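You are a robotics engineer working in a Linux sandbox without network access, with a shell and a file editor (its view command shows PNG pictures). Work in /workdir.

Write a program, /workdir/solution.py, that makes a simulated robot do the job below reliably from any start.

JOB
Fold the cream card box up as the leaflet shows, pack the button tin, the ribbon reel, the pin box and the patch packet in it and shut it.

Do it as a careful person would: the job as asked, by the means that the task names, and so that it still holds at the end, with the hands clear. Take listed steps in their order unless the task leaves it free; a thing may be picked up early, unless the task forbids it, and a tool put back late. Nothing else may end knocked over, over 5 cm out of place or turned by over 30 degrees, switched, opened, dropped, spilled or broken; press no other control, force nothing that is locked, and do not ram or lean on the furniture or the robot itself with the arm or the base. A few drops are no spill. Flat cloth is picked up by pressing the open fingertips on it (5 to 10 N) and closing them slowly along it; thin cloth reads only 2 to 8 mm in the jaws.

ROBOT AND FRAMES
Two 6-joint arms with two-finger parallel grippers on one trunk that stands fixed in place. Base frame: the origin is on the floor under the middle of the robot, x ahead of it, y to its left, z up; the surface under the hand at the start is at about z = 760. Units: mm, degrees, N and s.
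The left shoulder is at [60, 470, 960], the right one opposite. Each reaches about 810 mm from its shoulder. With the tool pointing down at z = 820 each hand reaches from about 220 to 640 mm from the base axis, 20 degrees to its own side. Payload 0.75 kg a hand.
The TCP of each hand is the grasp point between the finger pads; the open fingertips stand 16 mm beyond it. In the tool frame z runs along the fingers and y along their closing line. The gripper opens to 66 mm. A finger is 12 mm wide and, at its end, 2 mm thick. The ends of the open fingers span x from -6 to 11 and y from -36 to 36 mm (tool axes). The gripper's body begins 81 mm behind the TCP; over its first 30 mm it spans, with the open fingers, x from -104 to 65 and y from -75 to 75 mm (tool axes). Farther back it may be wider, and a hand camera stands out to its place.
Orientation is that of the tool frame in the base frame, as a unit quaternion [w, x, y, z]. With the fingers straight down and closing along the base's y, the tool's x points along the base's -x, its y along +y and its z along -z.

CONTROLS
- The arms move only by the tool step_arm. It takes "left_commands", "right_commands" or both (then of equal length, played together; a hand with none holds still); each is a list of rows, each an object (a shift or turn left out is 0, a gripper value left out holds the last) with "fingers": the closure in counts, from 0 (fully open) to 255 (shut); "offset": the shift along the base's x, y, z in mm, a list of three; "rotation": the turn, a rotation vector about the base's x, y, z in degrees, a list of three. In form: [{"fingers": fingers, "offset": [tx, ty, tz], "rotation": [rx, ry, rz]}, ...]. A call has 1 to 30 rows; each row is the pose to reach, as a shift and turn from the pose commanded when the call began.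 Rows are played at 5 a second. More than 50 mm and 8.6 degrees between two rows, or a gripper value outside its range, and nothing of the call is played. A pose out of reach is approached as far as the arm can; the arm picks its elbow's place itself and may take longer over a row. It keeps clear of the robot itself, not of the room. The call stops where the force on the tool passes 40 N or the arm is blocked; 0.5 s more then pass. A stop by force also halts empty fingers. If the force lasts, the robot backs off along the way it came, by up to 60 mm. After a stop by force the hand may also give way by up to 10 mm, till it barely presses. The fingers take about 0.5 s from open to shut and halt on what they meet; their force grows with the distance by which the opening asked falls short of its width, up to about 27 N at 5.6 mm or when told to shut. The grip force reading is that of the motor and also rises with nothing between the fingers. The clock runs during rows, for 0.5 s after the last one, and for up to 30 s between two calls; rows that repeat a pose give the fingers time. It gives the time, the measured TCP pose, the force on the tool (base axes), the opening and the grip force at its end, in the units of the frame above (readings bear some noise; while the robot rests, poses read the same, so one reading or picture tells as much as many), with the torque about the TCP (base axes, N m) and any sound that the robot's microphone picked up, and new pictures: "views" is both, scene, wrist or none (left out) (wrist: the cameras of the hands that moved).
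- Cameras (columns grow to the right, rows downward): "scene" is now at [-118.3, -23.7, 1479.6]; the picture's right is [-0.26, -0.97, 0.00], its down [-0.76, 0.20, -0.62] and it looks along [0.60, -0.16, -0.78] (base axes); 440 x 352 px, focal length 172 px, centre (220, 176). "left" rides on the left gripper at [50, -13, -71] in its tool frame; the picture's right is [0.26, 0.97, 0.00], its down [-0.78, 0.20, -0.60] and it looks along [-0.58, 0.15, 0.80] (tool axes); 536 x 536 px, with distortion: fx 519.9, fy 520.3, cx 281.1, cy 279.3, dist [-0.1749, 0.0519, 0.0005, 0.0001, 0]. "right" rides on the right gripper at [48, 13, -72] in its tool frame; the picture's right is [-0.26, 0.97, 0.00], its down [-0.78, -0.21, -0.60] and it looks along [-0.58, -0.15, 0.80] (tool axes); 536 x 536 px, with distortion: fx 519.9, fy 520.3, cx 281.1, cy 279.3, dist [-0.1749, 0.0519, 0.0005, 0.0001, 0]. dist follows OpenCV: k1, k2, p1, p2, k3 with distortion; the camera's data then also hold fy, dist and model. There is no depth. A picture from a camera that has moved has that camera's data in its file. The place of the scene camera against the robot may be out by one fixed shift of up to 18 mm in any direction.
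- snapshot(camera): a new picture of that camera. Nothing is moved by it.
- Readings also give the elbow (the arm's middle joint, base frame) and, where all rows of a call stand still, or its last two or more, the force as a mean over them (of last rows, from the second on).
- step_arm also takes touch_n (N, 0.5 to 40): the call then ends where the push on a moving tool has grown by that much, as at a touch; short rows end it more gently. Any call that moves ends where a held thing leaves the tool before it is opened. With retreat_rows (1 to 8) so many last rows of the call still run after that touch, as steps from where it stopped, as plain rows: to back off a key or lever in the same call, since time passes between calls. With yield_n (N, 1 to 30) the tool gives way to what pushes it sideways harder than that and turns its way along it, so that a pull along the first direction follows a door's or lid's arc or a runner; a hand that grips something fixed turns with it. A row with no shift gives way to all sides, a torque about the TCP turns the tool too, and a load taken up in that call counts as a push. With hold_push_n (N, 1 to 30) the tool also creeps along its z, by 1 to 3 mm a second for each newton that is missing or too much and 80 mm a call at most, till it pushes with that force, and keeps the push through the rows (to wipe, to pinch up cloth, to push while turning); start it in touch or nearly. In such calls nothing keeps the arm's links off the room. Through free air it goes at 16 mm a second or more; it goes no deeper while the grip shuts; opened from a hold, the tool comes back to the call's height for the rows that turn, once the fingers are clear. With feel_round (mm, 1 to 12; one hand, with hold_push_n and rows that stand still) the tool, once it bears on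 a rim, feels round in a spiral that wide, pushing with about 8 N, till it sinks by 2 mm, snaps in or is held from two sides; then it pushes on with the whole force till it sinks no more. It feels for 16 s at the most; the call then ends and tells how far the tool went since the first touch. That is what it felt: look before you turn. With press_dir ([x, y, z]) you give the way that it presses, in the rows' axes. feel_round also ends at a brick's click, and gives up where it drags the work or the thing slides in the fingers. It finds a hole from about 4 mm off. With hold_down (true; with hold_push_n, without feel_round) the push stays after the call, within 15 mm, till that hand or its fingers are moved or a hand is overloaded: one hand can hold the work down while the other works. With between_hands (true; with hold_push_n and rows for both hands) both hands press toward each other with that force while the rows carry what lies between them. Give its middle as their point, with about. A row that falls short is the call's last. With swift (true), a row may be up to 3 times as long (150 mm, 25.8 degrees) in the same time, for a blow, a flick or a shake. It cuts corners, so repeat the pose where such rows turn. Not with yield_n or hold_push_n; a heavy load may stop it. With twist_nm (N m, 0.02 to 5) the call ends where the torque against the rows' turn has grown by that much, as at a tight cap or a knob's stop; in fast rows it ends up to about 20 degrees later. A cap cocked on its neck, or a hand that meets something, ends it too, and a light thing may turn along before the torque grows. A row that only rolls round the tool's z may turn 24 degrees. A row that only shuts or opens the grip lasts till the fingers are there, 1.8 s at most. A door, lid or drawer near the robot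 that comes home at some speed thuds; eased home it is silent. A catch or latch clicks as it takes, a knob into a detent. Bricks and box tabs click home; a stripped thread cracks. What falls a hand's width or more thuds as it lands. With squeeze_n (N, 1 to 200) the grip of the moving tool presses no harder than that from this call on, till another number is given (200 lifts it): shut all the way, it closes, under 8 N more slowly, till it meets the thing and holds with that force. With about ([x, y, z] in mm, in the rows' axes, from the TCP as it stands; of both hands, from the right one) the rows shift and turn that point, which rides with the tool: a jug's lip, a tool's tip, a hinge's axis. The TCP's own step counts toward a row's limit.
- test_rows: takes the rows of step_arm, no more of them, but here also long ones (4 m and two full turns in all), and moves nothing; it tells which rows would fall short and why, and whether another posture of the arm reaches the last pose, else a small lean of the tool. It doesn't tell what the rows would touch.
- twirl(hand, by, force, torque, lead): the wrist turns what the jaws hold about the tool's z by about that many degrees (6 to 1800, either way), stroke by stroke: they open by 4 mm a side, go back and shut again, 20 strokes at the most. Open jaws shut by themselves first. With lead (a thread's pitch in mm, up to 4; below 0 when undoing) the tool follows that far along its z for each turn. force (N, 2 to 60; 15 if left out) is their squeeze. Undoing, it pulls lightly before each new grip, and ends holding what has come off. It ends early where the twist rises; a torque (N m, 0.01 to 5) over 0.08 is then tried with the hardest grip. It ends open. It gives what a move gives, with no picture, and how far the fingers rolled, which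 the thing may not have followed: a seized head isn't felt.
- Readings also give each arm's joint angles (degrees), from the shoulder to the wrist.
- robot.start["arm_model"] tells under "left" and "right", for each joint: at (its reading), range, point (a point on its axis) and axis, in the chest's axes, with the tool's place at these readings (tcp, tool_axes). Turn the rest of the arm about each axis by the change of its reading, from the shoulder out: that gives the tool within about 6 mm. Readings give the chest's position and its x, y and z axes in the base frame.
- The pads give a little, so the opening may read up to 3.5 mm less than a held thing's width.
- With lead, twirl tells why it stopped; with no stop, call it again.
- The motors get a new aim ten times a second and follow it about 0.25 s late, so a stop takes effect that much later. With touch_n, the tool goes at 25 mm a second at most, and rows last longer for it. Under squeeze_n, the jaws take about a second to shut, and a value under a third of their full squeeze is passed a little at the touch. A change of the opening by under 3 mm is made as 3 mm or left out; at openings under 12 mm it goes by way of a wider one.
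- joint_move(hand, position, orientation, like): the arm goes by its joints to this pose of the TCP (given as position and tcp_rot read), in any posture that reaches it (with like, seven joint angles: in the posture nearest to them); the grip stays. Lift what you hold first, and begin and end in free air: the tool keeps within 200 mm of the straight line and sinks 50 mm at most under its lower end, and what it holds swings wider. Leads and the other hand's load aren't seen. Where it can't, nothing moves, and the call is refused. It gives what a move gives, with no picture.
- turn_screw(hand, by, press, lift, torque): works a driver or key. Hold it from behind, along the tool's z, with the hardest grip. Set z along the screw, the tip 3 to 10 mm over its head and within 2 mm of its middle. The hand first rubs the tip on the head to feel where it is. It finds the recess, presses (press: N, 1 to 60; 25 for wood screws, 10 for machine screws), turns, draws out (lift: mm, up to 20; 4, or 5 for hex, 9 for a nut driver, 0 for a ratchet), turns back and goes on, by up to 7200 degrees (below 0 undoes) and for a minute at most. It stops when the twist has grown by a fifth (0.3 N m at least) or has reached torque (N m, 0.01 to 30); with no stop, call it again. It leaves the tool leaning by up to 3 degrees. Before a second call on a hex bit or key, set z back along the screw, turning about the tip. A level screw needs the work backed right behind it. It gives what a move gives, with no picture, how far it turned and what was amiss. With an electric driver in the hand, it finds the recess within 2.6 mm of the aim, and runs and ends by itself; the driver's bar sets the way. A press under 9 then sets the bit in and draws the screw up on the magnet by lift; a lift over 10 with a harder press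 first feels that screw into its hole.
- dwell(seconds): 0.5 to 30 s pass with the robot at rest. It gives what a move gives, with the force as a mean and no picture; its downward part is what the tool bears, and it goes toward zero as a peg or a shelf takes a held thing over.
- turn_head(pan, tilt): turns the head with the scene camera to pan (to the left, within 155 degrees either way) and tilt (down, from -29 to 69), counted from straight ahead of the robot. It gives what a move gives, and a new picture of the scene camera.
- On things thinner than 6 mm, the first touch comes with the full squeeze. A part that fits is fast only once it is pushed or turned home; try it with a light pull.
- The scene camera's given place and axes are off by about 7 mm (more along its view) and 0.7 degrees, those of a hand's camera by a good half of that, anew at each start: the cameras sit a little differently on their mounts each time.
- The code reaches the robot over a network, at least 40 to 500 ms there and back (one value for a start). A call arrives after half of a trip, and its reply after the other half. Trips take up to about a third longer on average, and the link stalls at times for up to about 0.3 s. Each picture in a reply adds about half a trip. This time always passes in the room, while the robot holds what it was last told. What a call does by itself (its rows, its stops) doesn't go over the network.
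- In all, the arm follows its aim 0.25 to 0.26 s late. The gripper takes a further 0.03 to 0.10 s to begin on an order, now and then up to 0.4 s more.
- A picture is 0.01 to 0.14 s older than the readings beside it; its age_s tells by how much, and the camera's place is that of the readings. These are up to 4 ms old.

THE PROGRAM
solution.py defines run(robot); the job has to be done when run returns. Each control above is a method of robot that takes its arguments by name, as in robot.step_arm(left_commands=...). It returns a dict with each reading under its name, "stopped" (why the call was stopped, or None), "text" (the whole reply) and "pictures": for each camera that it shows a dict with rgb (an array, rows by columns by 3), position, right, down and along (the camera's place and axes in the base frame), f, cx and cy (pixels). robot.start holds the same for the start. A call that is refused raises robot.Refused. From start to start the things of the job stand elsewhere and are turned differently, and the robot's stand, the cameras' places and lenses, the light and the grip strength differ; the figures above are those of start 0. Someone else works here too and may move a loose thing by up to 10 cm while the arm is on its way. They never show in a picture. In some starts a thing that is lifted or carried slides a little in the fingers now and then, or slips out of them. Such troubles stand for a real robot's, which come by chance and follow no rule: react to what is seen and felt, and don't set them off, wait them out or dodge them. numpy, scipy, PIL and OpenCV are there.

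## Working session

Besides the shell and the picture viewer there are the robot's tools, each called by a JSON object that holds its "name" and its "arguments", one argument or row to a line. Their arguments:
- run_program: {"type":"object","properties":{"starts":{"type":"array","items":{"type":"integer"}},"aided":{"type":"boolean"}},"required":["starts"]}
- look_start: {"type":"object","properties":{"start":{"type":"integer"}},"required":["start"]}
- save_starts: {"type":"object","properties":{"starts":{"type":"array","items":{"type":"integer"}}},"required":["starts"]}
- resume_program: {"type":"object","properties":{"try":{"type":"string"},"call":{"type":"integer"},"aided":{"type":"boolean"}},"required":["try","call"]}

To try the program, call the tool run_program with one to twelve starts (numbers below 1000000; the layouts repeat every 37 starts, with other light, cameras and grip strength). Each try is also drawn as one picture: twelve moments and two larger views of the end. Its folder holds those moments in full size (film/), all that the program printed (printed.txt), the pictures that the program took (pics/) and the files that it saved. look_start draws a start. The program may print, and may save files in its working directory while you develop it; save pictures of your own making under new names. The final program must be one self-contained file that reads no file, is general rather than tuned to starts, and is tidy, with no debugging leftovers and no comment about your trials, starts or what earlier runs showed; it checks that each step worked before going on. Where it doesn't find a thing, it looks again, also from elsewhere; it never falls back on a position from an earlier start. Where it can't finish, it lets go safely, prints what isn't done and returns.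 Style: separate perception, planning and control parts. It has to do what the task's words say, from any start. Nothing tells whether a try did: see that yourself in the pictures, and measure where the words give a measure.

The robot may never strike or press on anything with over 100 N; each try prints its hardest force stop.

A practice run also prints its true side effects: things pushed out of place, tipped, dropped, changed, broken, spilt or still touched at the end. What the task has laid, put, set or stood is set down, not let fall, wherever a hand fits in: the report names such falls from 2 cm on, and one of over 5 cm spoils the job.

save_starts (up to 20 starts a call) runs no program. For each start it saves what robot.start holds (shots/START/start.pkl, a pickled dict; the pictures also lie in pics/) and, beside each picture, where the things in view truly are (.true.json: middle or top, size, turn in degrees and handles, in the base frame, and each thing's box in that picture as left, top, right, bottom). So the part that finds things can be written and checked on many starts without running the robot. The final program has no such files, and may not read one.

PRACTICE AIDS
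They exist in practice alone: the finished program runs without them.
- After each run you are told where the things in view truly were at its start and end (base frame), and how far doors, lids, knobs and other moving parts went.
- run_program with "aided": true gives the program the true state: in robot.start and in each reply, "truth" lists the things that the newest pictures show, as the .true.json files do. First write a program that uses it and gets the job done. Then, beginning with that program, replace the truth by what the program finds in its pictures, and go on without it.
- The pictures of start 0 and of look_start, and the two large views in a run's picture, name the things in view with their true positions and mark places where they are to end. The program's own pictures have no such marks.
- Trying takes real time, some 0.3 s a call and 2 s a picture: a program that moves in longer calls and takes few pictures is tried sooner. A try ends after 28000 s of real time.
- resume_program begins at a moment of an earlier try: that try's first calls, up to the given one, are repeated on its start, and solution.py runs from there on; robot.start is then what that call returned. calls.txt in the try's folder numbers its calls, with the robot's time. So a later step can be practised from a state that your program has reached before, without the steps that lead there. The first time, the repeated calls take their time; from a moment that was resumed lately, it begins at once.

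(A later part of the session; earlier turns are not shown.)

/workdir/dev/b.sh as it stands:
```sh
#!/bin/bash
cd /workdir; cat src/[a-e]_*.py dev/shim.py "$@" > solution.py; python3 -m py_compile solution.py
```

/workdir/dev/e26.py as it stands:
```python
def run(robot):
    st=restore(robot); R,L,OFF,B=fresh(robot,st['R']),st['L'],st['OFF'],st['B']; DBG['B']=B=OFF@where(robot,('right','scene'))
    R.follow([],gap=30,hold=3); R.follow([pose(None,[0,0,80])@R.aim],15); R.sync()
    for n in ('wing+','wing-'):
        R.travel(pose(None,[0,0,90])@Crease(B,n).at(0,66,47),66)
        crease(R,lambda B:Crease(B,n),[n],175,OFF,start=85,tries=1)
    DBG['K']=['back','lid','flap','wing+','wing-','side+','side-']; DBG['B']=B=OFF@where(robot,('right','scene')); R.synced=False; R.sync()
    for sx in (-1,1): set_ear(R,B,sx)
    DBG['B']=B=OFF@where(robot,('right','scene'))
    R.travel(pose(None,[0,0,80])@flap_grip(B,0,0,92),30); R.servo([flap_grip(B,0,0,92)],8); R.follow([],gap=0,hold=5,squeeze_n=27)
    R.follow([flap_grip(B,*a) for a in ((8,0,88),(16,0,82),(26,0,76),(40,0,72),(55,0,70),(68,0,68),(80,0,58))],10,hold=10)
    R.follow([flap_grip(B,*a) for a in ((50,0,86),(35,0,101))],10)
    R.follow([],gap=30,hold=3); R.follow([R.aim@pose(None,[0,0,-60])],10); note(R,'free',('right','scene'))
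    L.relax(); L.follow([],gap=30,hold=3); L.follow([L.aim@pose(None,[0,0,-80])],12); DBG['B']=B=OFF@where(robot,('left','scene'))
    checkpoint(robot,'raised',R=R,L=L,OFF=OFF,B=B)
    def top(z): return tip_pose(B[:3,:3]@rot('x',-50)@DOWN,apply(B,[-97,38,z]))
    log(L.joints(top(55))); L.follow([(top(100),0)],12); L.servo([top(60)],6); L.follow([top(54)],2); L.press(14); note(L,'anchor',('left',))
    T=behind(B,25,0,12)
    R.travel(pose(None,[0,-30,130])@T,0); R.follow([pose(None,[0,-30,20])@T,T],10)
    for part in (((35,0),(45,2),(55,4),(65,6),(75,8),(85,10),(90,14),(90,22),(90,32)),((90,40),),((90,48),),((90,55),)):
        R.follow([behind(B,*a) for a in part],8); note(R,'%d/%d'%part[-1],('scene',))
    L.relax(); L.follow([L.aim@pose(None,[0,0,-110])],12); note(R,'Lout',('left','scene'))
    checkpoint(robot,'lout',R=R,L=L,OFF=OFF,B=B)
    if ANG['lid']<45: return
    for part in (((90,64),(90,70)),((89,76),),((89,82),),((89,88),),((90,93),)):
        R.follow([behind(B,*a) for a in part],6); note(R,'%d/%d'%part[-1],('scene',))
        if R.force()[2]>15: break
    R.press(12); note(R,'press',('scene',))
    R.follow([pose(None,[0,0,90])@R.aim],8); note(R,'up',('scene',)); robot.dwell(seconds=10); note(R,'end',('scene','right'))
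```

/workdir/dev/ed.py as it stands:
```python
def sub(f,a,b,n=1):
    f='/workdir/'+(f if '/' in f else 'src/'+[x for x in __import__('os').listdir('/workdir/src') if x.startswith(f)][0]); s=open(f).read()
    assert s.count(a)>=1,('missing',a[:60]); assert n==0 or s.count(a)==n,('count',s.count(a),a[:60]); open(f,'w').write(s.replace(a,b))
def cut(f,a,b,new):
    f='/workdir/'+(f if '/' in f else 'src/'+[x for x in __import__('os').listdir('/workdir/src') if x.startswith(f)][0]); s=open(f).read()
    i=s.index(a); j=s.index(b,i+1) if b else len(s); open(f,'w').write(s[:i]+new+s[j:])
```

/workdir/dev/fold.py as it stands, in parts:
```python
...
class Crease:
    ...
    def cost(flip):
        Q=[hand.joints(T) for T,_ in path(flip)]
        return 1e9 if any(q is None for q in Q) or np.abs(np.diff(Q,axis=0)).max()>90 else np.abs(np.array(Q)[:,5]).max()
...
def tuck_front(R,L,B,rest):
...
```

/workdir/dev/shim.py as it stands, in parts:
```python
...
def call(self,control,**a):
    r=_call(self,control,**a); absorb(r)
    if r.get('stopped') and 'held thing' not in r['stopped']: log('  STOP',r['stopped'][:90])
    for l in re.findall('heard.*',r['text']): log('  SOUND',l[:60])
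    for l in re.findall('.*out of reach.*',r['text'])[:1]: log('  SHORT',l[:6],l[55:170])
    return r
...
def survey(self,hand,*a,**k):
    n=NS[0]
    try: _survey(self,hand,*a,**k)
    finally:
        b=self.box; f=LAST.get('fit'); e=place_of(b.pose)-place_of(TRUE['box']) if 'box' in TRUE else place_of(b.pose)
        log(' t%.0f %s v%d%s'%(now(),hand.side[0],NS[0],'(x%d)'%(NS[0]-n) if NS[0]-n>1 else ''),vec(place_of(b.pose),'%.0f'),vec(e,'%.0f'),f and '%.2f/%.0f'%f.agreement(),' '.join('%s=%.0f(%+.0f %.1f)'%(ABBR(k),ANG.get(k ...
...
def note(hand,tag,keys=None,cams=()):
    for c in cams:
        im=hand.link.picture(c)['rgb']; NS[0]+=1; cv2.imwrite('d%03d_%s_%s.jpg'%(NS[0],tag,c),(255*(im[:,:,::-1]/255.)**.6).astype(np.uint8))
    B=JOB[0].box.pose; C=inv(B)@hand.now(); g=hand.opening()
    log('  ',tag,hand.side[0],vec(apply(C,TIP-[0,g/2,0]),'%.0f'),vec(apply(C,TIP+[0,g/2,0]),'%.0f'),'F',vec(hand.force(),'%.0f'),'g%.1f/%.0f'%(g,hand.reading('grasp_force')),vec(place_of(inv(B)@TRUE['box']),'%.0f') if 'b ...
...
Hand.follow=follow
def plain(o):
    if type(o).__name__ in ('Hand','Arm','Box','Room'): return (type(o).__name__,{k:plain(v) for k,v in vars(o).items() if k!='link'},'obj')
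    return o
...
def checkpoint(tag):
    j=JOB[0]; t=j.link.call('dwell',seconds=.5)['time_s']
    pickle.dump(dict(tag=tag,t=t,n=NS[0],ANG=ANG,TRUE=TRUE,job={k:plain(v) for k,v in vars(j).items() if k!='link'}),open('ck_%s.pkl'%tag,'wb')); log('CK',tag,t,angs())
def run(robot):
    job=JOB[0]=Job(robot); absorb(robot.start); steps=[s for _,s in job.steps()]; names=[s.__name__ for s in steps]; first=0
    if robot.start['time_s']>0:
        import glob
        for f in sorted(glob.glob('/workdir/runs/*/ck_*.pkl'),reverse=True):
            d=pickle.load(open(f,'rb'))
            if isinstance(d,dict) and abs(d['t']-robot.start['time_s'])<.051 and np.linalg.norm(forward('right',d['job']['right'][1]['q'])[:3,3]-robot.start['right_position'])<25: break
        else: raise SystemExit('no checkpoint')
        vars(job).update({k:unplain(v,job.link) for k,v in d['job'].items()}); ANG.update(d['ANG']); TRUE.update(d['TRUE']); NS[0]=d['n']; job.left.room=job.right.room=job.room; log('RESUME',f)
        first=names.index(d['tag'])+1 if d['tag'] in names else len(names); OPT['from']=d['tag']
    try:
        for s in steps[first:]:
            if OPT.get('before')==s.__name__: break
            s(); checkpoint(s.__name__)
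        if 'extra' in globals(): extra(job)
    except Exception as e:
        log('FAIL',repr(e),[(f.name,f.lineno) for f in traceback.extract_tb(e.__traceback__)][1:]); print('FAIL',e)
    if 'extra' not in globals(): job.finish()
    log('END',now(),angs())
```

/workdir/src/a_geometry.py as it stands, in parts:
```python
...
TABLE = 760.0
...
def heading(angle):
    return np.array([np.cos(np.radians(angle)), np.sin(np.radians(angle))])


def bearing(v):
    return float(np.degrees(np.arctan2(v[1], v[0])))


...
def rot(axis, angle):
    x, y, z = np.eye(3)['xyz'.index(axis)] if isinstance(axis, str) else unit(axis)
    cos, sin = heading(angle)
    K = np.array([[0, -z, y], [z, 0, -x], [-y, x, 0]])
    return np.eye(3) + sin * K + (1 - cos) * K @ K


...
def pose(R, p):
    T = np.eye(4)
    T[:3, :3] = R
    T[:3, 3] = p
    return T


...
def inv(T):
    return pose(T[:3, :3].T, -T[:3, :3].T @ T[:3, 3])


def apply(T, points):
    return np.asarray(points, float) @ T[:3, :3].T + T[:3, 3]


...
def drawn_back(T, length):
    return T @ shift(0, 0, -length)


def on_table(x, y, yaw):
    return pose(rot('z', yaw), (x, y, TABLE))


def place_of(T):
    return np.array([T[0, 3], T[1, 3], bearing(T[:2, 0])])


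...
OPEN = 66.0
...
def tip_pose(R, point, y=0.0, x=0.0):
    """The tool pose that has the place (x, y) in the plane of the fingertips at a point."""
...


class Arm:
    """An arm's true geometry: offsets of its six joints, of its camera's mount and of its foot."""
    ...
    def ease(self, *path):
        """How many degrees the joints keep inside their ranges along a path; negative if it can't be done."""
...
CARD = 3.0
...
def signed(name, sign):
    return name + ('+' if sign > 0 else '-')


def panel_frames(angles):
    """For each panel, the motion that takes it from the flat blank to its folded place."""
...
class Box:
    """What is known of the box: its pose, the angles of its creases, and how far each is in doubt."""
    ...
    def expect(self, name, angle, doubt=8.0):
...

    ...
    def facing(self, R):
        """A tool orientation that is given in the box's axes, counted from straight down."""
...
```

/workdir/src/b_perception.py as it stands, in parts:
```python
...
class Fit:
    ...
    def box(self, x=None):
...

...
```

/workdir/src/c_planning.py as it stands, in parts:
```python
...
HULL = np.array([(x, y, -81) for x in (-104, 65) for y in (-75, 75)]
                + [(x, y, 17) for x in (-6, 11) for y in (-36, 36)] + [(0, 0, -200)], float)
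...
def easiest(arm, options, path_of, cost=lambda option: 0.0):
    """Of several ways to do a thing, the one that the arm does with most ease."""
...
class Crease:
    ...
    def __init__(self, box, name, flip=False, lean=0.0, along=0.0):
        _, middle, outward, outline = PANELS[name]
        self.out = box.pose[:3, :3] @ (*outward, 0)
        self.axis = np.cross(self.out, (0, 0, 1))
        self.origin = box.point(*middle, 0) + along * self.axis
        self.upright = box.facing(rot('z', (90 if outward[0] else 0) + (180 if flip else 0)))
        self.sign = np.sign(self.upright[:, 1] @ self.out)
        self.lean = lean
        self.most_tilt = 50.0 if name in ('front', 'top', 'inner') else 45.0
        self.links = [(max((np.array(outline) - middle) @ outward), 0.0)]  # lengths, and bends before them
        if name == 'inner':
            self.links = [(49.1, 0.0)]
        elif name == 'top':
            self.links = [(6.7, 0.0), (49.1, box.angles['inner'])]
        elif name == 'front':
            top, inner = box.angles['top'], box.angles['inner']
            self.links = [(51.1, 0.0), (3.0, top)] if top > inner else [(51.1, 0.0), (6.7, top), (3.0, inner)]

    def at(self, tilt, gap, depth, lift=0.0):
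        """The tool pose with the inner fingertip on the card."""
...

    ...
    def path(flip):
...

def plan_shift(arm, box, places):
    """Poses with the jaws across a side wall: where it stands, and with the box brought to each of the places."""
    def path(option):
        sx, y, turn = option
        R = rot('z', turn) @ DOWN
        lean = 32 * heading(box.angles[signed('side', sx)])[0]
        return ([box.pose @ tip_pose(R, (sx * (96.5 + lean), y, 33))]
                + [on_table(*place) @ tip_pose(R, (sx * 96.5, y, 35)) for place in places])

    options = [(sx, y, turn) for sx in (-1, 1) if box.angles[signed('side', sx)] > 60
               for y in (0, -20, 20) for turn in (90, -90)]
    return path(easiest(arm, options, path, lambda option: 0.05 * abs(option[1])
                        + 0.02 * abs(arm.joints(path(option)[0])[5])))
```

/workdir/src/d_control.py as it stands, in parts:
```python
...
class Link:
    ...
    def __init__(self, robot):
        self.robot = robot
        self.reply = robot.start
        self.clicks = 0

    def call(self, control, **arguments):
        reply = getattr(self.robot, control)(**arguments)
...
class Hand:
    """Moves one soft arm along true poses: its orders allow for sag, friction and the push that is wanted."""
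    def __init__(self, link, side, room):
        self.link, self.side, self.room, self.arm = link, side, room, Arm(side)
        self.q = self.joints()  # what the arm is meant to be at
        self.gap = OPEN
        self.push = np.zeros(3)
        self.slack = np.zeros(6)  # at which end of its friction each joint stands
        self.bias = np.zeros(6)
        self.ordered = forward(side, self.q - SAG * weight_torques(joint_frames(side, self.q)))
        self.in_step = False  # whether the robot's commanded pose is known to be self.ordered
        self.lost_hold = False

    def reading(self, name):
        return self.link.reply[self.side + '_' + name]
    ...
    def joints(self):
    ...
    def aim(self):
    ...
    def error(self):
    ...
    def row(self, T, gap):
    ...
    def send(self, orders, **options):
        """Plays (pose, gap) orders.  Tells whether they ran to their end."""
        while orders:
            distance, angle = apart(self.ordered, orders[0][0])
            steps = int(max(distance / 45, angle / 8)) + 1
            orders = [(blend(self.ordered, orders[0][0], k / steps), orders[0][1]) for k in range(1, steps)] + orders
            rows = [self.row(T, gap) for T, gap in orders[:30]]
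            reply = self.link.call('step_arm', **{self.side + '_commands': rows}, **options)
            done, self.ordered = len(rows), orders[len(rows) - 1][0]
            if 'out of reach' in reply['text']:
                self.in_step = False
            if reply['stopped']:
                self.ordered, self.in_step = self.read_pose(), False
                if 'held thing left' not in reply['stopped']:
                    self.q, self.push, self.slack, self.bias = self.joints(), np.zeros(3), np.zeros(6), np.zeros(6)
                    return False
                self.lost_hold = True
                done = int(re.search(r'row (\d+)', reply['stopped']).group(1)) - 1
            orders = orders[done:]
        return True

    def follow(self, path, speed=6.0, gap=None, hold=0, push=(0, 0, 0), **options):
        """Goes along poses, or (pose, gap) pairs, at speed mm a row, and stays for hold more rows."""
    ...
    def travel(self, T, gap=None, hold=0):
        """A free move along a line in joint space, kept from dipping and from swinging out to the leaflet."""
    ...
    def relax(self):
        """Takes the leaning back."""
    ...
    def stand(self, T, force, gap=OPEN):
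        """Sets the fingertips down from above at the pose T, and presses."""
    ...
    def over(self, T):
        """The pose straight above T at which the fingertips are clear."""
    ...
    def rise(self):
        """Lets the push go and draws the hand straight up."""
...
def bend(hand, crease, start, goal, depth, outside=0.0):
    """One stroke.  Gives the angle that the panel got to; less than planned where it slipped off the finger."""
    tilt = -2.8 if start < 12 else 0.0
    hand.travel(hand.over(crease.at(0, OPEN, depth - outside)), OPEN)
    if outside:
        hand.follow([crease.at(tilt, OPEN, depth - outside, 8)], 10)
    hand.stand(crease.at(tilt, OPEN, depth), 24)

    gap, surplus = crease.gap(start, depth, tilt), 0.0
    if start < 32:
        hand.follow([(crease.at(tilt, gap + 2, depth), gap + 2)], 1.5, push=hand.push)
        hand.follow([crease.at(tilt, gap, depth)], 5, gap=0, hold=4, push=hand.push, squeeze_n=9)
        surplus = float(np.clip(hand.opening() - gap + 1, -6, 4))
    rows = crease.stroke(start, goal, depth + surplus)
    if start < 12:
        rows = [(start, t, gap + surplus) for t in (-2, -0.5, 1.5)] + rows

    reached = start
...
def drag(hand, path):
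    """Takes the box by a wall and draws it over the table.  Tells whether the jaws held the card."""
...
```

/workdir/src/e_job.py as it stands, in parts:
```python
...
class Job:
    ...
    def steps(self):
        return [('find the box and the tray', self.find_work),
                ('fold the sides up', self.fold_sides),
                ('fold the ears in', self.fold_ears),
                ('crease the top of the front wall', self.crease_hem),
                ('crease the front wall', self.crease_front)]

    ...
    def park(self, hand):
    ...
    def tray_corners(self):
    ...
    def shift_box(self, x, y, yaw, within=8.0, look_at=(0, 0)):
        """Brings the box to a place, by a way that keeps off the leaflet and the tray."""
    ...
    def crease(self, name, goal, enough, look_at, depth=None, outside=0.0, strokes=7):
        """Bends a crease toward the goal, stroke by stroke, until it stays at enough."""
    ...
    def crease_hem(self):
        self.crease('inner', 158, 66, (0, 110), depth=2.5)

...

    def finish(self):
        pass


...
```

```bash
cd /workdir; cat >> src/c_planning.py <<'E'


def across(box, x, rear, front, turn=0.0, lean=0.0):
    """Pose and gap with the fingertips at two points (y, z) of the box's section at x."""
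    line, middle = np.subtract(front, rear), np.add(front, rear) / 2
    R = box.facing(rot('x', bearing(line)) @ rot('y', lean) @ rot('z', turn))
    return tip_pose(R, box.point(x, *middle)), float(np.linalg.norm(line))


def section(name, y, out=0.0, **angles):
    """Where the line y of the flat blank comes to lie, as (y, z), on the outer face of its panel."""
    return apply(panel_frames(angles)[name], (0, y, -out))[1:]


def on_hem(slope, radius):
    """A point on the inner wall's upper face while that hangs from the upright front wall at a slope."""
    return section('inner', 149.3 + radius, front=90, top=12, inner=78 + slope)


def lowest(path):
    """How near the body of the hand comes to the table."""
    return min(apply(T, HULL[:4])[:, 2].min() for T in path) - TABLE


def plan_wall(arm, box):
    """For the left hand, from the front: raising the wall, laying the inner wall over, and pressing on the top."""
    def paths(option):
        tilt, lean, turn = option
        lift, lay = [], []
        for angle in np.linspace(box.angles['front'] - 12, 90, 7):
            point = section('front', 91.5 + np.interp(angle, (55, 90), (36, 46)), front=angle)
            lift.append(across(box, -55, point + OPEN * heading(132), point, turn, lean))
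        for slope in (-25, -10, 0, 10, 20, 30):
            point, down = on_hem(slope, 30), np.interp(slope, (-15, 25), (48, tilt))
            lay.append(across(box, -55, point, (94, point[1] - (94 - point[0]) * np.tan(np.radians(down))), turn, lean))
        press = [(across(box, -48, (78, z), (78, z) + heading(-48), turn, lean)[0], 0.0) for z in (88, 64, 57)]
        return lift, lay, press

    def poses(option):
        return [T for path in paths(option) for T, _ in path]

    options = itertools.product((32, 39, 46), (0, 12, -12, 24, -24), (0, 180))
    return paths(easiest(arm, options, poses, lambda option: 0.15 * abs(option[1]) + 0.1 * option[0]
                         + max(0.0, 34 - lowest(poses(option)))))


def plan_tuck(box):
    """For the right hand, astride the front wall: the inner fingertip swings the inner wall down to it."""
    points = [on_hem(-5, 40) + (0, 12)] + [on_hem(slope, 41) for slope in (5, 20, 35, 50, 62, 74)] + [(83, 19)]
    return [across(box, 55, (y, z), (np.interp(z, (25, 50), (94, 101)), z)) for y, z in points]
E
cat >> src/d_control.py <<'E'


def raise_wall(hand, lift, lay, inward):
    """Stands the front wall up and lays the inner wall over the ears, as far as it goes with ease."""
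    hand.travel(drawn_back(lift[0][0], 95), OPEN)
    hand.servo(lift[:1], 10, within=2.0, tries=1)
    hand.servo(lift[1:], 4, within=2.0, limit=14, push=3 * inward)
    for step in lay:
        hand.servo([step], within=2.0, limit=14, tries=2, squeeze_n=27, push=(0, 0, -5))
        if hand.force()[2] > 16:
            break


def swing_down(hand, path):
    hand.follow([(hand.over(path[0][0]), path[0][1])], 15)
    hand.servo(path[:1], 8, tries=2)
    for step in path[1:]:
        hand.servo([step], within=2.5, limit=24, tries=2, squeeze_n=20)


def press_top(presser, press, holder):
    """Presses on the top of the front wall while the other hand's jaws guide the tabs to their slots."""
    clicks = presser.link.clicks
    presser.relax()
    presser.follow([drawn_back(presser.aim(), 70)], 8)
    presser.follow(press[:1], 10)
    presser.servo(press[1:2], 5, tries=2)
    presser.follow(press[2:], 2)
    for force, gap in ((16, 11), (24, 11), (28, 15), (30, 20), (33, 26)):
        presser.press(force)
        holder.follow([], gap=gap, hold=3, squeeze_n=7)
        if presser.link.clicks >= clicks + 2:
            break
    holder.relax()
    holder.follow([], gap=34.0, hold=2)
    holder.rise()
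    presser.rise()
    return presser.link.clicks - clicks
E
cat > dev/p1.py <<'E'
from ed import *
sub('e',"    def finish(self):",'''    def tuck_front(self):
        self.station = (self.station_x, min(-232.0, self.tray_corners()[:, 1].min() - 100), 0.0)
        self.shift_box(*self.station, look_at=(0, 60))
        for sx in (1, -1):
            drag(self.right, plan_shift(self.right.arm, self.box, [place_of(self.box.pose)], [sx]))
            self.box.expect(signed('side', sx), 80, 6.0)
            self.survey(self.right, 0, 60)
        lift, lay, press = plan_wall(self.left.arm, self.box)
        anchor = tip_pose(self.box.facing(np.eye(3)), self.box.point(30, -30, CARD))
        self.right.travel(self.right.over(anchor), OPEN)
        self.right.stand(anchor, 20)
        raise_wall(self.left, lift, lay, -self.box.pose[:3, 1])
        self.right.rise()
        swing_down(self.right, plan_tuck(self.box))
        press_top(self.left, press, self.right)
        self.park(self.left)
        self.box.angles.update({name: 90.0 for name in ('front', 'top', 'inner', 'side+', 'side-', 'front ear+', 'front ear-')})
        self.survey(self.right, 0, 40)

    def finish(self):''')
sub('e',"self.crease_front)]","self.crease_front),\n                ('tuck the front wall in', self.tuck_front)]")
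sub('c',"def plan_shift(arm, box, places):","def plan_shift(arm, box, places, sides=(-1, 1)):")
sub('c',"for sx in (-1, 1) if box.angles","for sx in sides if box.angles")
sub('dev/shim.py',"def plain(o):","""_servo=Hand.servo
def servo(self,*a,**k):
    t=OPT.pop('trace',0); r=_servo(self,*a,**k); OPT['trace']=t
    if t: note(self,'s%.0f'%np.linalg.norm(self.error()),cams=OPT.get('cams',()))
    return r
Hand.servo=servo
def plain(o):""")
sub('dev/shim.py',"    try:\n        for s in steps[first:]:","    try:\n        if 'setup' in globals(): setup(job)\n        for s in steps[first:]:")
E
cd dev; python3 p1.py; cd ..; cat > dev/t1.py <<'E'
import sys; sys.path.insert(0,'/workdir/dev')
from lib import *
L=Arm('left'); R=Arm('right')
for x in (388,410):
  for y in (-215,-232,-245,-260):
    for yaw in (0,-8,8):
        b=Box(on_table(x,y,yaw),dict(front=42))
        try:
            P=plan_wall(L,b); Ts=[T for p in P for T,_ in p]; print(x,y,yaw,'ease %.0f low %.0f'%(L.ease(*Ts),lowest(Ts)),P[1][-1][0][:3,2]*10,L.joints(Ts[0]),'R %.0f'%R.ease(*[T for T,_ in plan_tuck(b)]))
        except Unfinished: print(x,y,yaw,'X')
E
python3 dev/t1.py
```

```text
388 -215 0 ease 8 low 52 [ 0.  -5.3 -8.5] [-56.9  47.   78.3 -65.4  26.5  -3.5] R 22
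388 -215 -8 ease 11 low 44 [-1.  -7.1 -6.9] [-53.2  50.   72.1 -61.3  36.7  -0.6] R 22
388 -215 8 ease 10 low 36 [-1.2 -6.4 -7.6] [-56.5  49.3  74.3 -65.3  33.5  -9.5] R 23
388 -232 0 ease 8 low 52 [ 0.  -6.3 -7.8] [-57.9  49.5  73.3 -60.6  27.   -9.6] R 24
388 -232 -8 ease 8 low 44 [-1.  -7.1 -6.9] [-54.3  52.6  66.8 -58.1  37.2  -5.4] R 24
388 -232 8 ease 6 low 36 [-1.2 -6.4 -7.6] [-57.5  51.9  69.  -61.5  33.9 -14.6] R 25
388 -245 0 ease 9 low 44 [ 0.  -7.2 -6.9] [-58.6  51.5  69.1 -56.8  27.5 -14.3] R 26
388 -245 -8 ease 5 low 44 [-1.  -7.1 -6.9] [-55.1  54.8  62.3 -55.5  37.9  -9.1] R 25
388 -245 8 ease 6 low 33 [-1.1 -7.3 -6.8] [-58.7  53.4  65.8 -59.1  33.8 161.8] R 26
388 -260 0 ease 6 low 44 [ 0.  -7.2 -6.9] [-60.   53.5  65.  -52.9  27.8 160.6] R 27
388 -260 -8 ease 2 low 44 [-1.  -7.1 -6.9] [-55.9  57.6  56.6 -52.3  39.  -13.7] R 26
388 -260 8 ease 0 low 52 [ 0.9 -6.2 -7.8] [-63.3  52.3  67.4 -45.7  19.4 -33.3] R 28
410 -215 0 ease 10 low 52 [ 0.  -6.3 -7.8] [-54.8  49.1  74.  -61.8  29.   -6.2] R 19
410 -215 -8 ease 8 low 44 [-1.  -7.1 -6.9] [-51.3  52.6  66.9 -58.4  39.4  -3.1] R 18
410 -215 8 ease 6 low 36 [-1.2 -6.4 -7.6] [-54.5  51.6  69.7 -62.2  36.  -11.9] R 20
410 -232 0 ease 9 low 44 [ 0.  -7.2 -6.9] [-55.9  51.7  68.7 -57.4  29.6 -11.9] R 21
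410 -232 -8 ease 5 low 44 [-1.  -7.1 -6.9] [-52.4  55.3  61.2 -55.4  40.2  -7.7] R 20
410 -232 8 ease 1 low 52 [ 0.7 -5.2 -8.5] [-59.8  49.7  72.8 -55.3  20.  -21.1] R 22
410 -245 0 ease 6 low 44 [ 0.  -7.2 -6.9] [-56.7  53.8  64.3 -53.9  30.4 -16.4] R 22
410 -245 -8 ease 4 low 42 [ 1.3 -5.4 -8.3] [-56.9  51.9  68.8 -56.4  22.7  -8.1] R 22
410 -245 8 ease 2 low 52 [ 0.9 -6.2 -7.8] [-60.5  51.8  68.5 -50.   20.9 -27.2] R 24
410 -260 0 ease 3 low 44 [ 0.  -7.2 -6.9] [-58.   55.9  60.1 -50.4  30.7 158.8] R 24
410 -260 -8 ease 4 low 42 [ 1.2 -6.4 -7.6] [-57.8  54.5  63.6 -50.8  23.6 -14.7] R 23
410 -260 8 ease 3 low 44 [ 1.  -7.1 -6.9] [-61.3  54.4  63.1 -44.   22.3 -34. ] R 25
```

```bash
cd /workdir; sed -i 's/min(-232.0, self.tray_corners()\[:, 1\].min() - 100)/min(-238.0, self.tray_corners()[:, 1].min() - 105)/' src/e_job.py; cat > dev/x1.py <<'E'
def setup(job):
    job.station=None; job.box.angles.update(front=50,top=7,inner=69); job.box.doubt.update(front=3,top=2,inner=4)
    OPT['trace']=1; OPT['keys']=['side-','side+','front ear-','front ear+','front','top','inner']
    f=globals()['raise_wall']
    def rw(*a): checkpoint('anchored'); OPT['cams']=('scene',); f(*a)
    globals()['raise_wall']=rw
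E
dev/b.sh dev/x1.py
```

```text
(no output)
```

{"name": "resume_program", "arguments": {
  "try": "062_start12",
  "call": 429,
  "aided": true
}}

```text
start 12: the program ran to its end; ended at 1004 s after 154 calls; force stops 1, the hardest at 40 N; side effects: none; picture: runs/066_start12/film.png
truly, at the start (base frame, mm): cream card box middle [510.0, -403.0, 761.0], turned -179.0 degrees; button tin middle [482.0, -32.0, 774.0], turned 145.0 degrees; cream card box inside top [510.0, -404.0, 763.0], turned -179.0 degrees; ribbon reel middle [461.0, 87.0, 774.0], turned 145.0 degrees; pin box middle [412.0, 17.0, 773.0], turned 145.0 degrees; patch packet middle [531.0, 38.0, 774.0], turned 145.0 degrees; cream card box right front ear middle [386.0, -286.0, 761.0], turned to -0.0 degrees (shut 90.0, open 0.0); cream card box right side middle [388.0, -404.0, 761.0], turned to 0.0 degrees (shut 90.0, open 0.0); wooden tray middle [472.0, 28.0, 766.0], turned 145.0 degrees; cream card box front wall middle [508.0, -285.0, 761.0], turned to -0.0 degrees (shut 90.0, open 0.0); cream card box wall top middle [508.0, -256.0, 761.0], turned to 0.0 degrees (shut 90.0, open 0.0); cream card box inner wall middle [508.0, -228.0, 761.0], turned to 0.0 degrees (shut 90.0, open 0.0); cream card box right back ear middle [389.0, -521.0, 761.0], turned to 0.0 degrees (shut 90.0, open 0.0); blue shorts middle [419.0, 291.0, 791.0], its own corners (two of the hem, then the upper outer ends) [[370.0, 307.0, 761.0], [412.0, 191.0, 761.0], [453.0, 240.0, 761.0], [450.0, 285.0, 761.0]], the middle of its top edge [512.0, 321.0, 765.0], 26% lying open; cream card box back wall middle [511.0, -520.0, 761.0], turned to -0.0 degrees (shut 90.0, open 0.0); cream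 card box left front ear middle [630.0, -284.0, 761.0], turned to -0.0 degrees (shut 90.0, open 0.0)
truly, at the end (base frame, mm): cream card box middle [362.0, -226.0, 762.0], turned 163.0 degrees; button tin middle [482.0, -32.0, 774.0], turned 145.0 degrees; cream card box inside top [361.0, -227.0, 763.0], turned 163.0 degrees; ribbon reel middle [461.0, 87.0, 774.0], turned 145.0 degrees; pin box middle [412.0, 17.0, 773.0], turned 145.0 degrees; patch packet middle [531.0, 38.0, 774.0], turned 145.0 degrees; cream card box right side middle [267.0, -196.0, 787.0], turned to 83.9 degrees (shut 90.0, open 0.0); cream card box right back ear middle [265.0, -296.0, 790.0], turned to 75.2 degrees (shut 90.0, open 0.0); cream card box right front ear middle [322.0, -117.0, 790.0], turned to 82.1 degrees (shut 90.0, open 0.0); cream card box inner wall middle [392.0, -128.0, 814.0], turned to 83.2 degrees (shut 90.0, open 0.0); cream card box back wall middle [327.0, -338.0, 762.0], turned to 0.0 degrees (shut 90.0, open 0.0); cream card box left back ear middle [403.0, -338.0, 790.0], turned to 76.0 degrees (shut 90.0, open 0.0); cream card box wall top middle [399.0, -106.0, 804.0], turned to 30.2 degrees (shut 90.0, open 0.0); cream card box front wall middle [394.0, -122.0, 781.0], turned to 49.8 degrees (shut 90.0, open 0.0); blue shorts middle [419.0, 291.0, 791.0], its own corners (two of the hem, then the upper outer ends) [[370.0, 307.0, 761.0], [412.0, 191.0, 761.0], [453.0, 240.0, 761.0], [450.0, 285.0, 761.0]], the middle of its top edge [512.0, 321.0, 765.0], 26% lying open; cream card box left side middle [457.0, -255.0, 787.0], turned to 83.4 degrees (shut 90.0, open 0.0)
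truly, parts that move: cream card box right front ear turns from 90 (shut) to 0 (open) degrees: -0 at the start, -40.2 to 151.1 on the way, 82.1 at the end; cream card box right side turns from 90 (shut) to 0 (open) degrees: 0 at the start, 0 to 152.3 on the way, 83.9 at the end; cream card box front wall turns from 90 (shut) to 0 (open) degrees: -0 at the start, -0.3 to 96.5 on the way, 49.8 at the end; cream card box wall top turns from 90 (shut) to 0 (open) degrees: 0 at the start, -0.2 to 56.6 on the way, 30.2 at the end; cream card box inner wall turns from 90 (shut) to 0 (open) degrees: 0 at the start, 0 to 147.7 on the way, 83.2 at the end; cream card box right back ear turns from 90 (shut) to 0 (open) degrees: 0 at the start, -40.2 to 145 on the way, 75.2 at the end; cream card box back wall turns from 90 (shut) to 0 (open) degrees: -0 at the start, -0.4 to 0.2 on the way, 0 at the end; cream card box left front ear turns from 90 (shut) to 0 (open) degrees: -0 at the start, -29.5 to 144 on the way, 81.7 at the end
FAIL the box is not seen as it should be
```

```bash
cd /workdir; cut -c1-170 runs/066*/log.txt
```

```text
RESUME /workdir/runs/062_start12/ck_crease_front.pkl
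   s1 r [-31 141 35] [-33 141 35] F [-2 -2 -0] g1.8/33 [58 139 -2] inner=69 top=6 fe-=86 front=48 fe+=74 s-=89 s+=74
 t806 r v49 [411 -239 -0] [7 -4 -0] 0.76/390 
   s2 r [98 -1 36] [96 -1 36] F [4 2 -1] g1.8/34 [-6 3 1] inner=69 top=6 fe-=81 front=47 fe+=86 s-=84 s+=89
 t825 r v50 [412 -242 0] [8 -6 -1] 0.69/326 fe+=80(-6 0.3)
   s2 r [-96 -0 34] [-98 -0 34] F [-3 -2 -1] g1.8/33 [-7 5 1] inner=69 top=6 fe-=87 front=47 fe+=80 s-=90 s+=82
 t845 r v51 [413 -241 0] [8 -4 -1] 0.76/404 
   s1 r [29 -63 9] [29 3 10] F [1 1 1] g65.8/0 [-8 4 1] inner=69 top=6 fe-=81 front=47 fe+=80 s-=84 s+=82
   p-14 r [28 -64 3] [29 2 3] F [1 -0 18] g66.0/1 [-8 4 1] inner=69 top=6 fe-=81 front=47 fe+=80 s-=84 s+=82
CK anchored 859.1 inner=69 top=6 fe-=81 front=47 fe+=80 s-=84 s+=82 be-=75 be+=76
   s2 l [-53 77 70] [-54 121 20] F [-2 4 1] g66.0/0 [-8 4 1] inner=69 top=6 fe-=81 front=47 fe+=80 s-=84 s+=82
   s1 l [-56 49 96] [-56 93 48] F [-1 5 0] g66.0/0 [-8 4 1] inner=69 top=6 fe-=90 front=90 fe+=90 s-=81 s+=79
   s13 l [-60 65 62] [-60 96 28] F [-1 1 1] g45.8/0 [-8 4 1] inner=89 top=7 fe-=88 front=82 fe+=88 s-=81 s+=79
   s6 l [-56 62 60] [-56 95 24] F [2 -1 1] g49.0/1 [-8 4 1] inner=90 top=7 fe-=88 front=84 fe+=88 s-=81 s+=79
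   s2 l [-56 62 60] [-56 95 24] F [-2 3 1] g49.0/0 [-8 4 1] inner=92 top=7 fe-=88 front=83 fe+=88 s-=81 s+=79
   s3 l [-55 60 58] [-55 94 22] F [-3 7 7] g49.4/1 [-8 4 1] inner=92 top=7 fe-=89 front=85 fe+=91 s-=81 s+=79
   s2 l [-54 60 50] [-54 92 17] F [4 -5 1] g45.8/3 [-7 3 1] inner=103 top=9 fe-=89 front=88 fe+=89 s-=82 s+=82
   s3 l [-54 63 49] [-54 93 17] F [2 -3 2] g44.2/1 [-8 1 1] inner=107 top=8 fe-=89 front=87 fe+=89 s-=83 s+=83
   p-5 r [30 -64 14] [30 2 14] F [-0 -0 -1] g65.8/0 [-8 2 1] inner=107 top=8 fe-=89 front=87 fe+=89 s-=83 s+=83
   s9 r [59 52 83] [59 103 84] F [1 1 1] g50.8/0 [-8 2 1] inner=109 top=9 fe-=89 front=87 fe+=89 s-=84 s+=84
   s1 r [55 50 58] [55 101 58] F [0 1 0] g50.8/0 [-8 2 1] inner=109 top=9 fe-=89 front=87 fe+=89 s-=84 s+=84
   s1 r [55 49 47] [55 100 47] F [1 0 1] g50.8/0 [-8 2 1] inner=109 top=9 fe-=89 front=87 fe+=89 s-=84 s+=84
   s1 r [56 55 37] [56 97 38] F [-1 -2 4] g41.4/1 [-6 4 1] inner=114 top=9 fe-=89 front=88 fe+=89 s-=84 s+=84
   s4 r [59 61 29] [59 94 29] F [2 -2 8] g32.6/1 [-5 4 1] inner=123 top=14 fe-=90 front=90 fe+=90 s-=85 s+=85
   s6 r [57 70 18] [57 95 18] F [7 2 10] g25.0/11 [-8 7 -0] inner=128 top=27 fe-=90 front=90 fe+=90 s-=87 s+=87
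   s8 r [53 74 13] [53 91 13] F [5 -0 1] g16.6/5 [-13 4 -1] inner=123 top=45 fe-=90 front=90 fe+=90 s-=88 s+=88
   s8 r [53 77 13] [53 89 13] F [0 -8 -3] g12.4/6 [-14 3 -2] inner=122 top=52 fe-=90 front=90 fe+=90 s-=88 s+=88
   s8 l [-43 78 71] [-43 78 71] F [-0 0 3] g0.0/0 [-18 17 2] inner=121 top=54 fe-=90 front=90 fe+=90 s-=88 s+=88
   p-11 l [-41 82 59] [-41 82 59] F [-2 3 14] g0.0/0 [-17 15 2] inner=121 top=54 fe-=90 front=90 fe+=90 s-=88 s+=88
   p-17 l [-41 84 55] [-41 84 55] F [-3 4 18] g0.0/0 [-18 14 2] inner=121 top=54 fe-=90 front=90 fe+=90 s-=88 s+=88
   p-20 l [-41 84 55] [-41 84 55] F [2 -1 19] g0.0/0 [-19 14 2] inner=121 top=55 fe-=90 front=90 fe+=90 s-=88 s+=88
   p-23 l [-41 84 54] [-41 84 54] F [-2 2 23] g0.0/0 [-19 14 2] inner=120 top=55 fe-=90 front=90 fe+=90 s-=88 s+=88
   p-23 l [-41 85 55] [-41 85 55] F [-1 1 1] g0.0/0 [-20 14 1] inner=121 top=54 fe-=90 front=90 fe+=90 s-=88 s+=88
   p-39 l [-42 87 54] [-42 87 54] F [2 -4 12] g0.0/0 [-20 15 2] inner=121 top=55 fe-=90 front=90 fe+=90 s-=88 s+=88
   p-43 l [-42 89 54] [-42 89 54] F [4 -6 16] g0.0/0 [-20 15 2] inner=120 top=56 fe-=90 front=90 fe+=90 s-=88 s+=88
   p-43 l [-42 89 54] [-42 89 54] F [4 -5 17] g0.0/0 [-20 15 2] inner=120 top=56 fe-=90 front=90 fe+=90 s-=88 s+=88
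   p-43 l [-42 89 54] [-42 89 54] F [4 -5 17] g0.0/0 [-20 15 2] inner=120 top=56 fe-=90 front=90 fe+=90 s-=88 s+=88
   p-43 l [-42 89 54] [-42 89 54] F [3 -4 17] g0.0/0 [-20 16 2] inner=117 top=56 fe-=90 front=90 fe+=90 s-=88 s+=88
   p-45 l [-42 89 54] [-42 89 54] F [3 -5 18] g0.0/0 [-20 16 2] inner=117 top=56 fe-=90 front=90 fe+=90 s-=88 s+=88
   p-45 l [-42 89 54] [-42 89 54] F [3 -5 18] g0.0/0 [-20 16 2] inner=117 top=56 fe-=90 front=90 fe+=90 s-=88 s+=88
   p-45 l [-42 89 54] [-42 89 54] F [3 -4 18] g0.0/0 [-20 16 2] inner=117 top=56 fe-=90 front=90 fe+=90 s-=88 s+=88
   p-45 l [-42 89 54] [-42 89 54] F [3 -4 18] g0.0/0 [-20 16 2] inner=117 top=56 fe-=90 front=90 fe+=90 s-=88 s+=88
   p-45 l [-42 89 54] [-42 89 54] F [2 -4 18] g0.0/0 [-20 16 2] inner=114 top=56 fe-=90 front=90 fe+=90 s-=88 s+=88
   p-48 l [-42 90 54] [-42 90 54] F [4 -5 20] g0.0/0 [-20 16 2] inner=114 top=56 fe-=90 front=90 fe+=90 s-=88 s+=88
   p-48 l [-42 90 54] [-42 90 54] F [3 -5 20] g0.0/0 [-20 16 2] inner=114 top=56 fe-=90 front=90 fe+=90 s-=88 s+=88
   p-48 l [-42 90 54] [-42 90 54] F [3 -4 20] g0.0/0 [-20 17 2] inner=114 top=56 fe-=90 front=90 fe+=90 s-=88 s+=88
   p-48 l [-42 90 54] [-42 90 54] F [3 -4 20] g0.0/0 [-20 17 2] inner=114 top=56 fe-=90 front=90 fe+=90 s-=88 s+=88
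  STOP stopped in row 6 (right hand): the arm was blocked (hand on the other arm); the commanded 
   p-39 l [-36 84 72] [-36 84 72] F [-1 1 -1] g0.0/0 [-37 7 -9] inner=85 top=34 fe-=88 front=81 fe+=88 s-=86 s+=86
   p-27 l [-20 66 156] [-20 66 156] F [-0 -1 -2] g0.0/0 [-37 7 -9] inner=85 top=34 fe-=88 front=81 fe+=88 s-=86 s+=86
 t1004 r v73(x5) [413 -241 0] [51 -15 17] 0.76/404 s+=83(+7 0.8) s-=84(+6 0.6) fe+=82(+8 1.0) fe-=82(+8 0.8) front=50(+40 0.8) top=30(+60 0.7) inner=83(+7 0.7)
FAIL Unfinished('the box is not seen as it should be') [('tuck_front', 1462), ('survey', 1517), ('survey', 1337)]
END 1004.0 inner=83 top=30 fe-=82 front=50 fe+=82 s-=84 s+=83 be-=75 be+=76
```

```bash
cd /workdir; ls runs/066*/d0* | wc -l; python3 - <<'E'
import cv2,glob,numpy as np
f=sorted(glob.glob('/workdir/runs/066*/d0*.jpg')); print([x[-22:] for x in f])
ims=[cv2.resize(cv2.imread(f[k])[40:260,90:350],None,fx=2.2,fy=2.2,interpolation=cv2.INTER_CUBIC) for k in (1,7,8,11,15,16)]
cv2.imwrite('/workdir/v/a.png',np.vstack([np.hstack(ims[:3]),np.hstack(ims[3:])]))
E
```

```text
17
['rt12/d052_s2_scene.jpg', 'rt12/d053_s1_scene.jpg', 't12/d054_s13_scene.jpg', 'rt12/d055_s6_scene.jpg', 'rt12/d056_s2_scene.jpg', 'rt12/d057_s3_scene.jpg', 'rt12/d058_s2_scene.jpg', 'rt12/d059_s3_scene.jpg', 'rt12/d060_s9_scene.jpg', 'rt12/d061_s1_scene.jpg', 'rt12/d062_s1_scene.jpg', 'rt12/d063_s1_scene.jpg', 'rt12/d064_s4_scene.jpg', 'rt12/d065_s6_scene.jpg', 'rt12/d066_s8_scene.jpg', 'rt12/d067_s8_scene.jpg', 'rt12/d068_s8_scene.jpg']
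```

View /workdir/v/a.png

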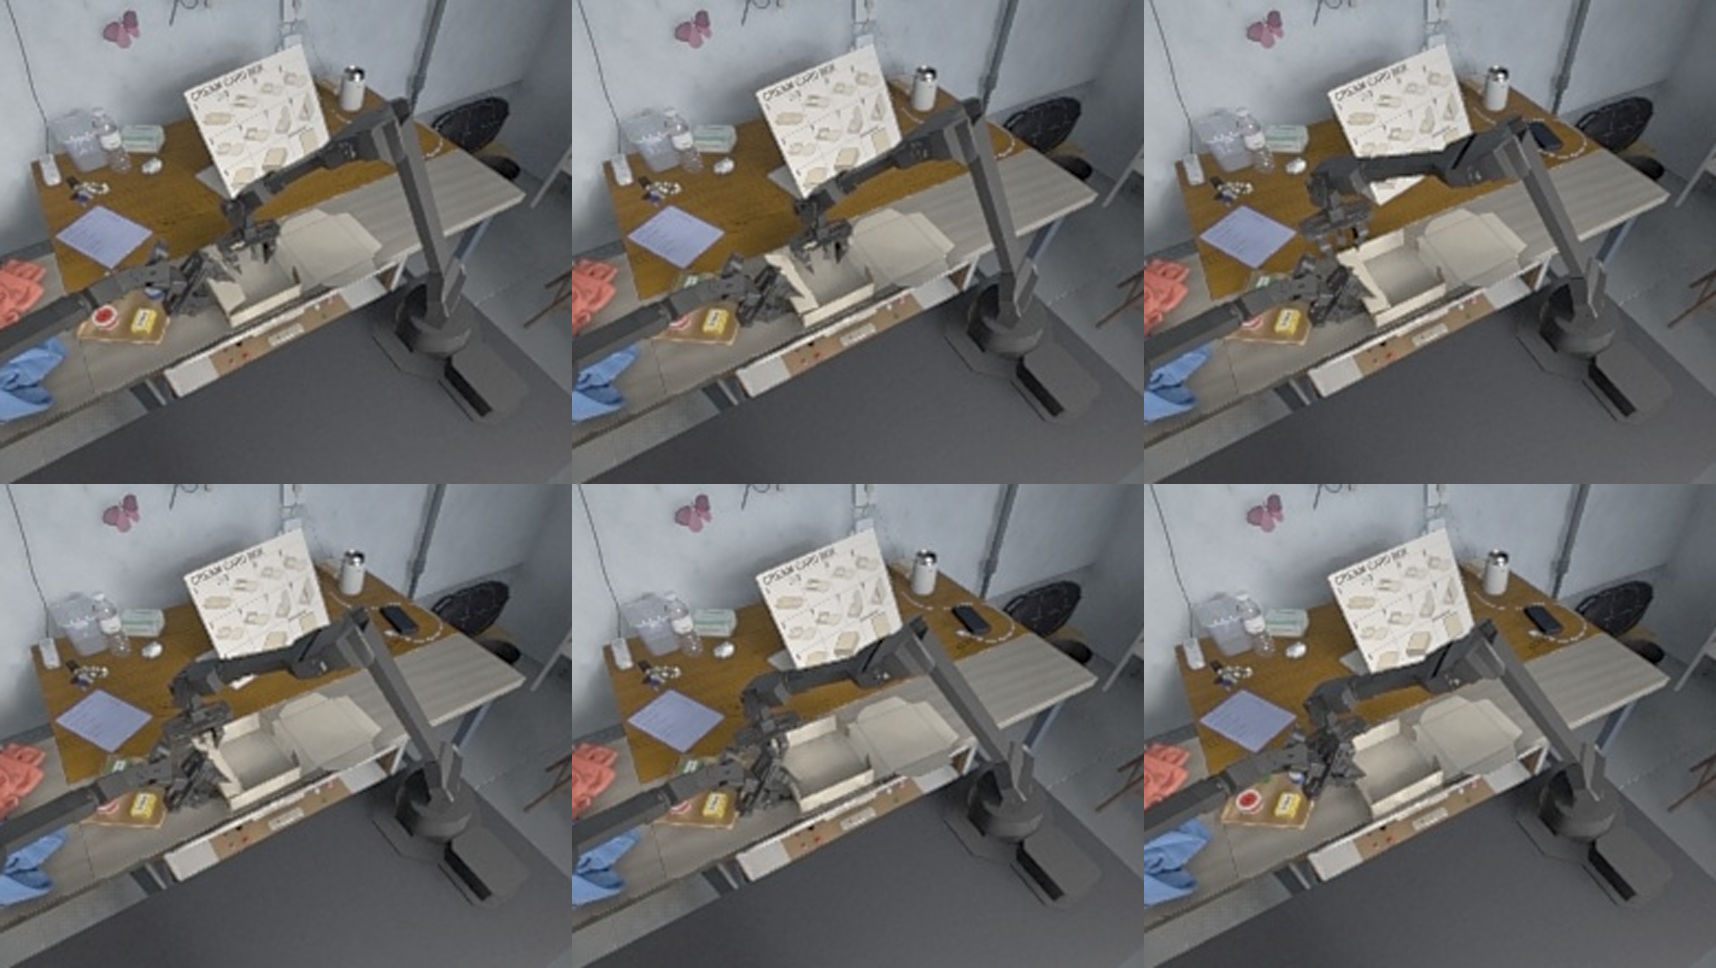

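```bash
cd /workdir; cat > dev/p1.py <<'E'
from ed import *
sub('c',"def plan_wall(arm, box):",'''def clearance(A, B):
    """The distance between the bodies of two hands."""
    low, high = np.array([-104, -75, -135]), np.array([65, 75, -81])
    grid = np.array(list(itertools.product(*np.linspace(low, high, 5).T)))
    beyond_box = [np.maximum(low - p, p - high) for p in (apply(inv(A) @ B, grid), apply(inv(B) @ A, grid))]
    return min((np.linalg.norm(np.maximum(d, 0), axis=1) + np.minimum(d.max(1), 0)).min() for d in beyond_box)


def plan_wall(arm, box, others):''')
sub('c',"""    return paths(easiest(arm, options, poses, lambda option: 0.15 * abs(option[1]) + 0.1 * option[0]
                         + max(0.0, 34 - lowest(poses(option)))))
""","""    def cost(option):
        near = min(clearance(A, B) for A in poses(option)[-5:] for B in others)
        return 0.1 * (abs(option[1]) + option[0]) + max(0.0, 34 - lowest(poses(option))) + 0.5 * max(0.0, 12 - near)

    options = itertools.product((32, 39, 46), (0, 10, -10, 20, -20), (0, 180))
    return paths(easiest(arm, options, poses, cost))
""")
sub('c',"    options = itertools.product((32, 39, 46), (0, 12, -12, 24, -24), (0, 180))\n","")
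sub('c',"across(box, -55, point","across(box, -62, point",2)
sub('c',"across(box, -48, (78","across(box, -55, (78")
sub('c',"across(box, 55, (y, z), (np.interp(z, (25, 50), (94, 101)), z))","across(box, 58, (y, z), (np.interp(z, (25, 50), (94, 101)), z), 0, 8)")
sub('c',"front=90, top=12, inner=78 + slope)","front=90, top=80, inner=10 + slope)")
sub('c',"for slope in (-25, -10, 0, 10, 20, 30)","for slope in (-20, -5, 8, 20, 30)")
sub('e',"plan_wall(self.left.arm, self.box)","plan_wall(self.left.arm, self.box, [T for T, _ in plan_tuck(self.box)[::3]])")
sub('d',"squeeze_n=27, push=(0, 0, -5))","squeeze_n=27)")
sub('d',"""    if outside:
        hand.follow([crease.at(tilt, OPEN, depth - outside, 8)], 10)
""","""    if outside and start < 8:  # the outer fingertip feels its way over the table to the card's edge
        hand.servo([crease.at(-6, OPEN, depth - outside, 10)], 10, within=1.5, tries=2)
        hand.follow([crease.at(-6, OPEN, depth - outside, 4)], 2)
        hand.follow([], hold=2, push=(0, 0, -5))
        hand.servo([crease.at(-6, OPEN, depth + 4, 4)], 2, within=4.0, tries=1, push=hand.push)
        hand.follow([crease.at(tilt, OPEN, depth + 3)], 2, push=hand.push)
        hand.press(24)
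        crease.origin = crease.origin - 3 * crease.out
    else:
        if outside:
            hand.follow([crease.at(tilt, OPEN, depth - outside, 8)], 10)
        hand.stand(crease.at(tilt, OPEN, depth), 24)
""".replace("outside and start < 8","feel"))
sub('d',"    hand.stand(crease.at(tilt, OPEN, depth), 24)\n\n    gap, surplus","\n    gap, surplus") if False else None
sub('d',"        hand.stand(crease.at(tilt, OPEN, depth), 24)\n    hand.stand(crease.at(tilt, OPEN, depth), 24)\n","        hand.stand(crease.at(tilt, OPEN, depth), 24)\n")
sub('d',"    tilt = -2.8 if start < 12 else 0.0\n","    tilt, feel = -2.8 if start < 12 else 0.0, crease.name == 'top' and start < 8\n    outside = 10.0 if feel else outside\n")
sub('c',"        self.lean = lean\n","        self.name, self.lean = name, lean\n")
sub('e',"self.crease('inner', 158, 66, (0, 110), depth=2.5)","self.crease('top', 158, 64, (0, 110), depth=10.0)")
# keep a pressing partner in the call
sub('d',"""            reply = self.link.call('step_arm', **{self.side + '_commands': rows}, **options)
""","""            still = {other.side + '_commands': [other.row(other.ordered, other.gap)] * len(rows)
                     for other in self.link.hands if other is not self and other.push.any()}
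            reply = self.link.call('step_arm', **{self.side + '_commands': rows}, **still, **options)
""")
sub('d',"        self.clicks = 0\n","        self.clicks = 0\n        self.hands = []\n")
sub('d',"        self.lost_hold = False\n","        self.lost_hold = False\n        link.hands.append(self)\n")
sub('dev/shim.py',"job.left.room=job.right.room=job.room;","job.left.room=job.right.room=job.room; job.link.hands=[job.left,job.right];")
E
cd dev; python3 p1.py; cd ..; cat > dev/t1.py <<'E'
import sys; sys.path.insert(0,'/workdir/dev')
from lib import *
L=Arm('left'); R=Arm('right')
for x in (388,410):
  for y in (-238,-250):
        b=Box(on_table(x,y,0),dict(front=42)); O=[T for T,_ in plan_tuck(b)[::3]]; t=time.time()
        P=plan_wall(L,b,O); Ts=[T for p in P for T,_ in p]; print(x,y,'ease %.0f low %.0f'%(L.ease(*Ts),lowest(Ts)),P[1][-1][0][:3,2]*10,L.joints(Ts[0]),'R %.0f'%R.ease(*O),O[0][:3,2]*10,[round(min(clearance(A,B) for B in O)) for A in Ts[-6:]],time.time()-t)
E
python3 dev/t1.py
```

```text
388 -238 ease 7 low 52 [ 0.  -6.3 -7.8] [-58.9  49.7  72.7 -59.8  26.4 -11. ] R 20 [-1.4  0.  -9.9] [-25, -25, -27, -23, -26, -26] 0.10379409790039062
388 -250 ease 3 low 52 [ 0.  -6.3 -7.8] [-60.1  51.1  69.9 -56.9  26.2 165. ] R 21 [-1.4  0.  -9.9] [10, 10, 10, 3, 3, 3] 0.11714458465576172
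410 -238 ease 1 low 52 [ 0.  -5.3 -8.5] [-57.4  51.3  69.5 -57.6  28.3 167.3] R 16 [-1.4  0.  -9.9] [10, 10, 10, 3, 3, 3] 0.11474823951721191
410 -250 ease 5 low 35 [ 0.  -7.2 -6.9] [-58.1  53.3  65.4 -54.1  29.  163. ] R 18 [-1.4  0.  -9.9] [10, 10, 10, 3, 3, 3] 0.09523820877075195
```

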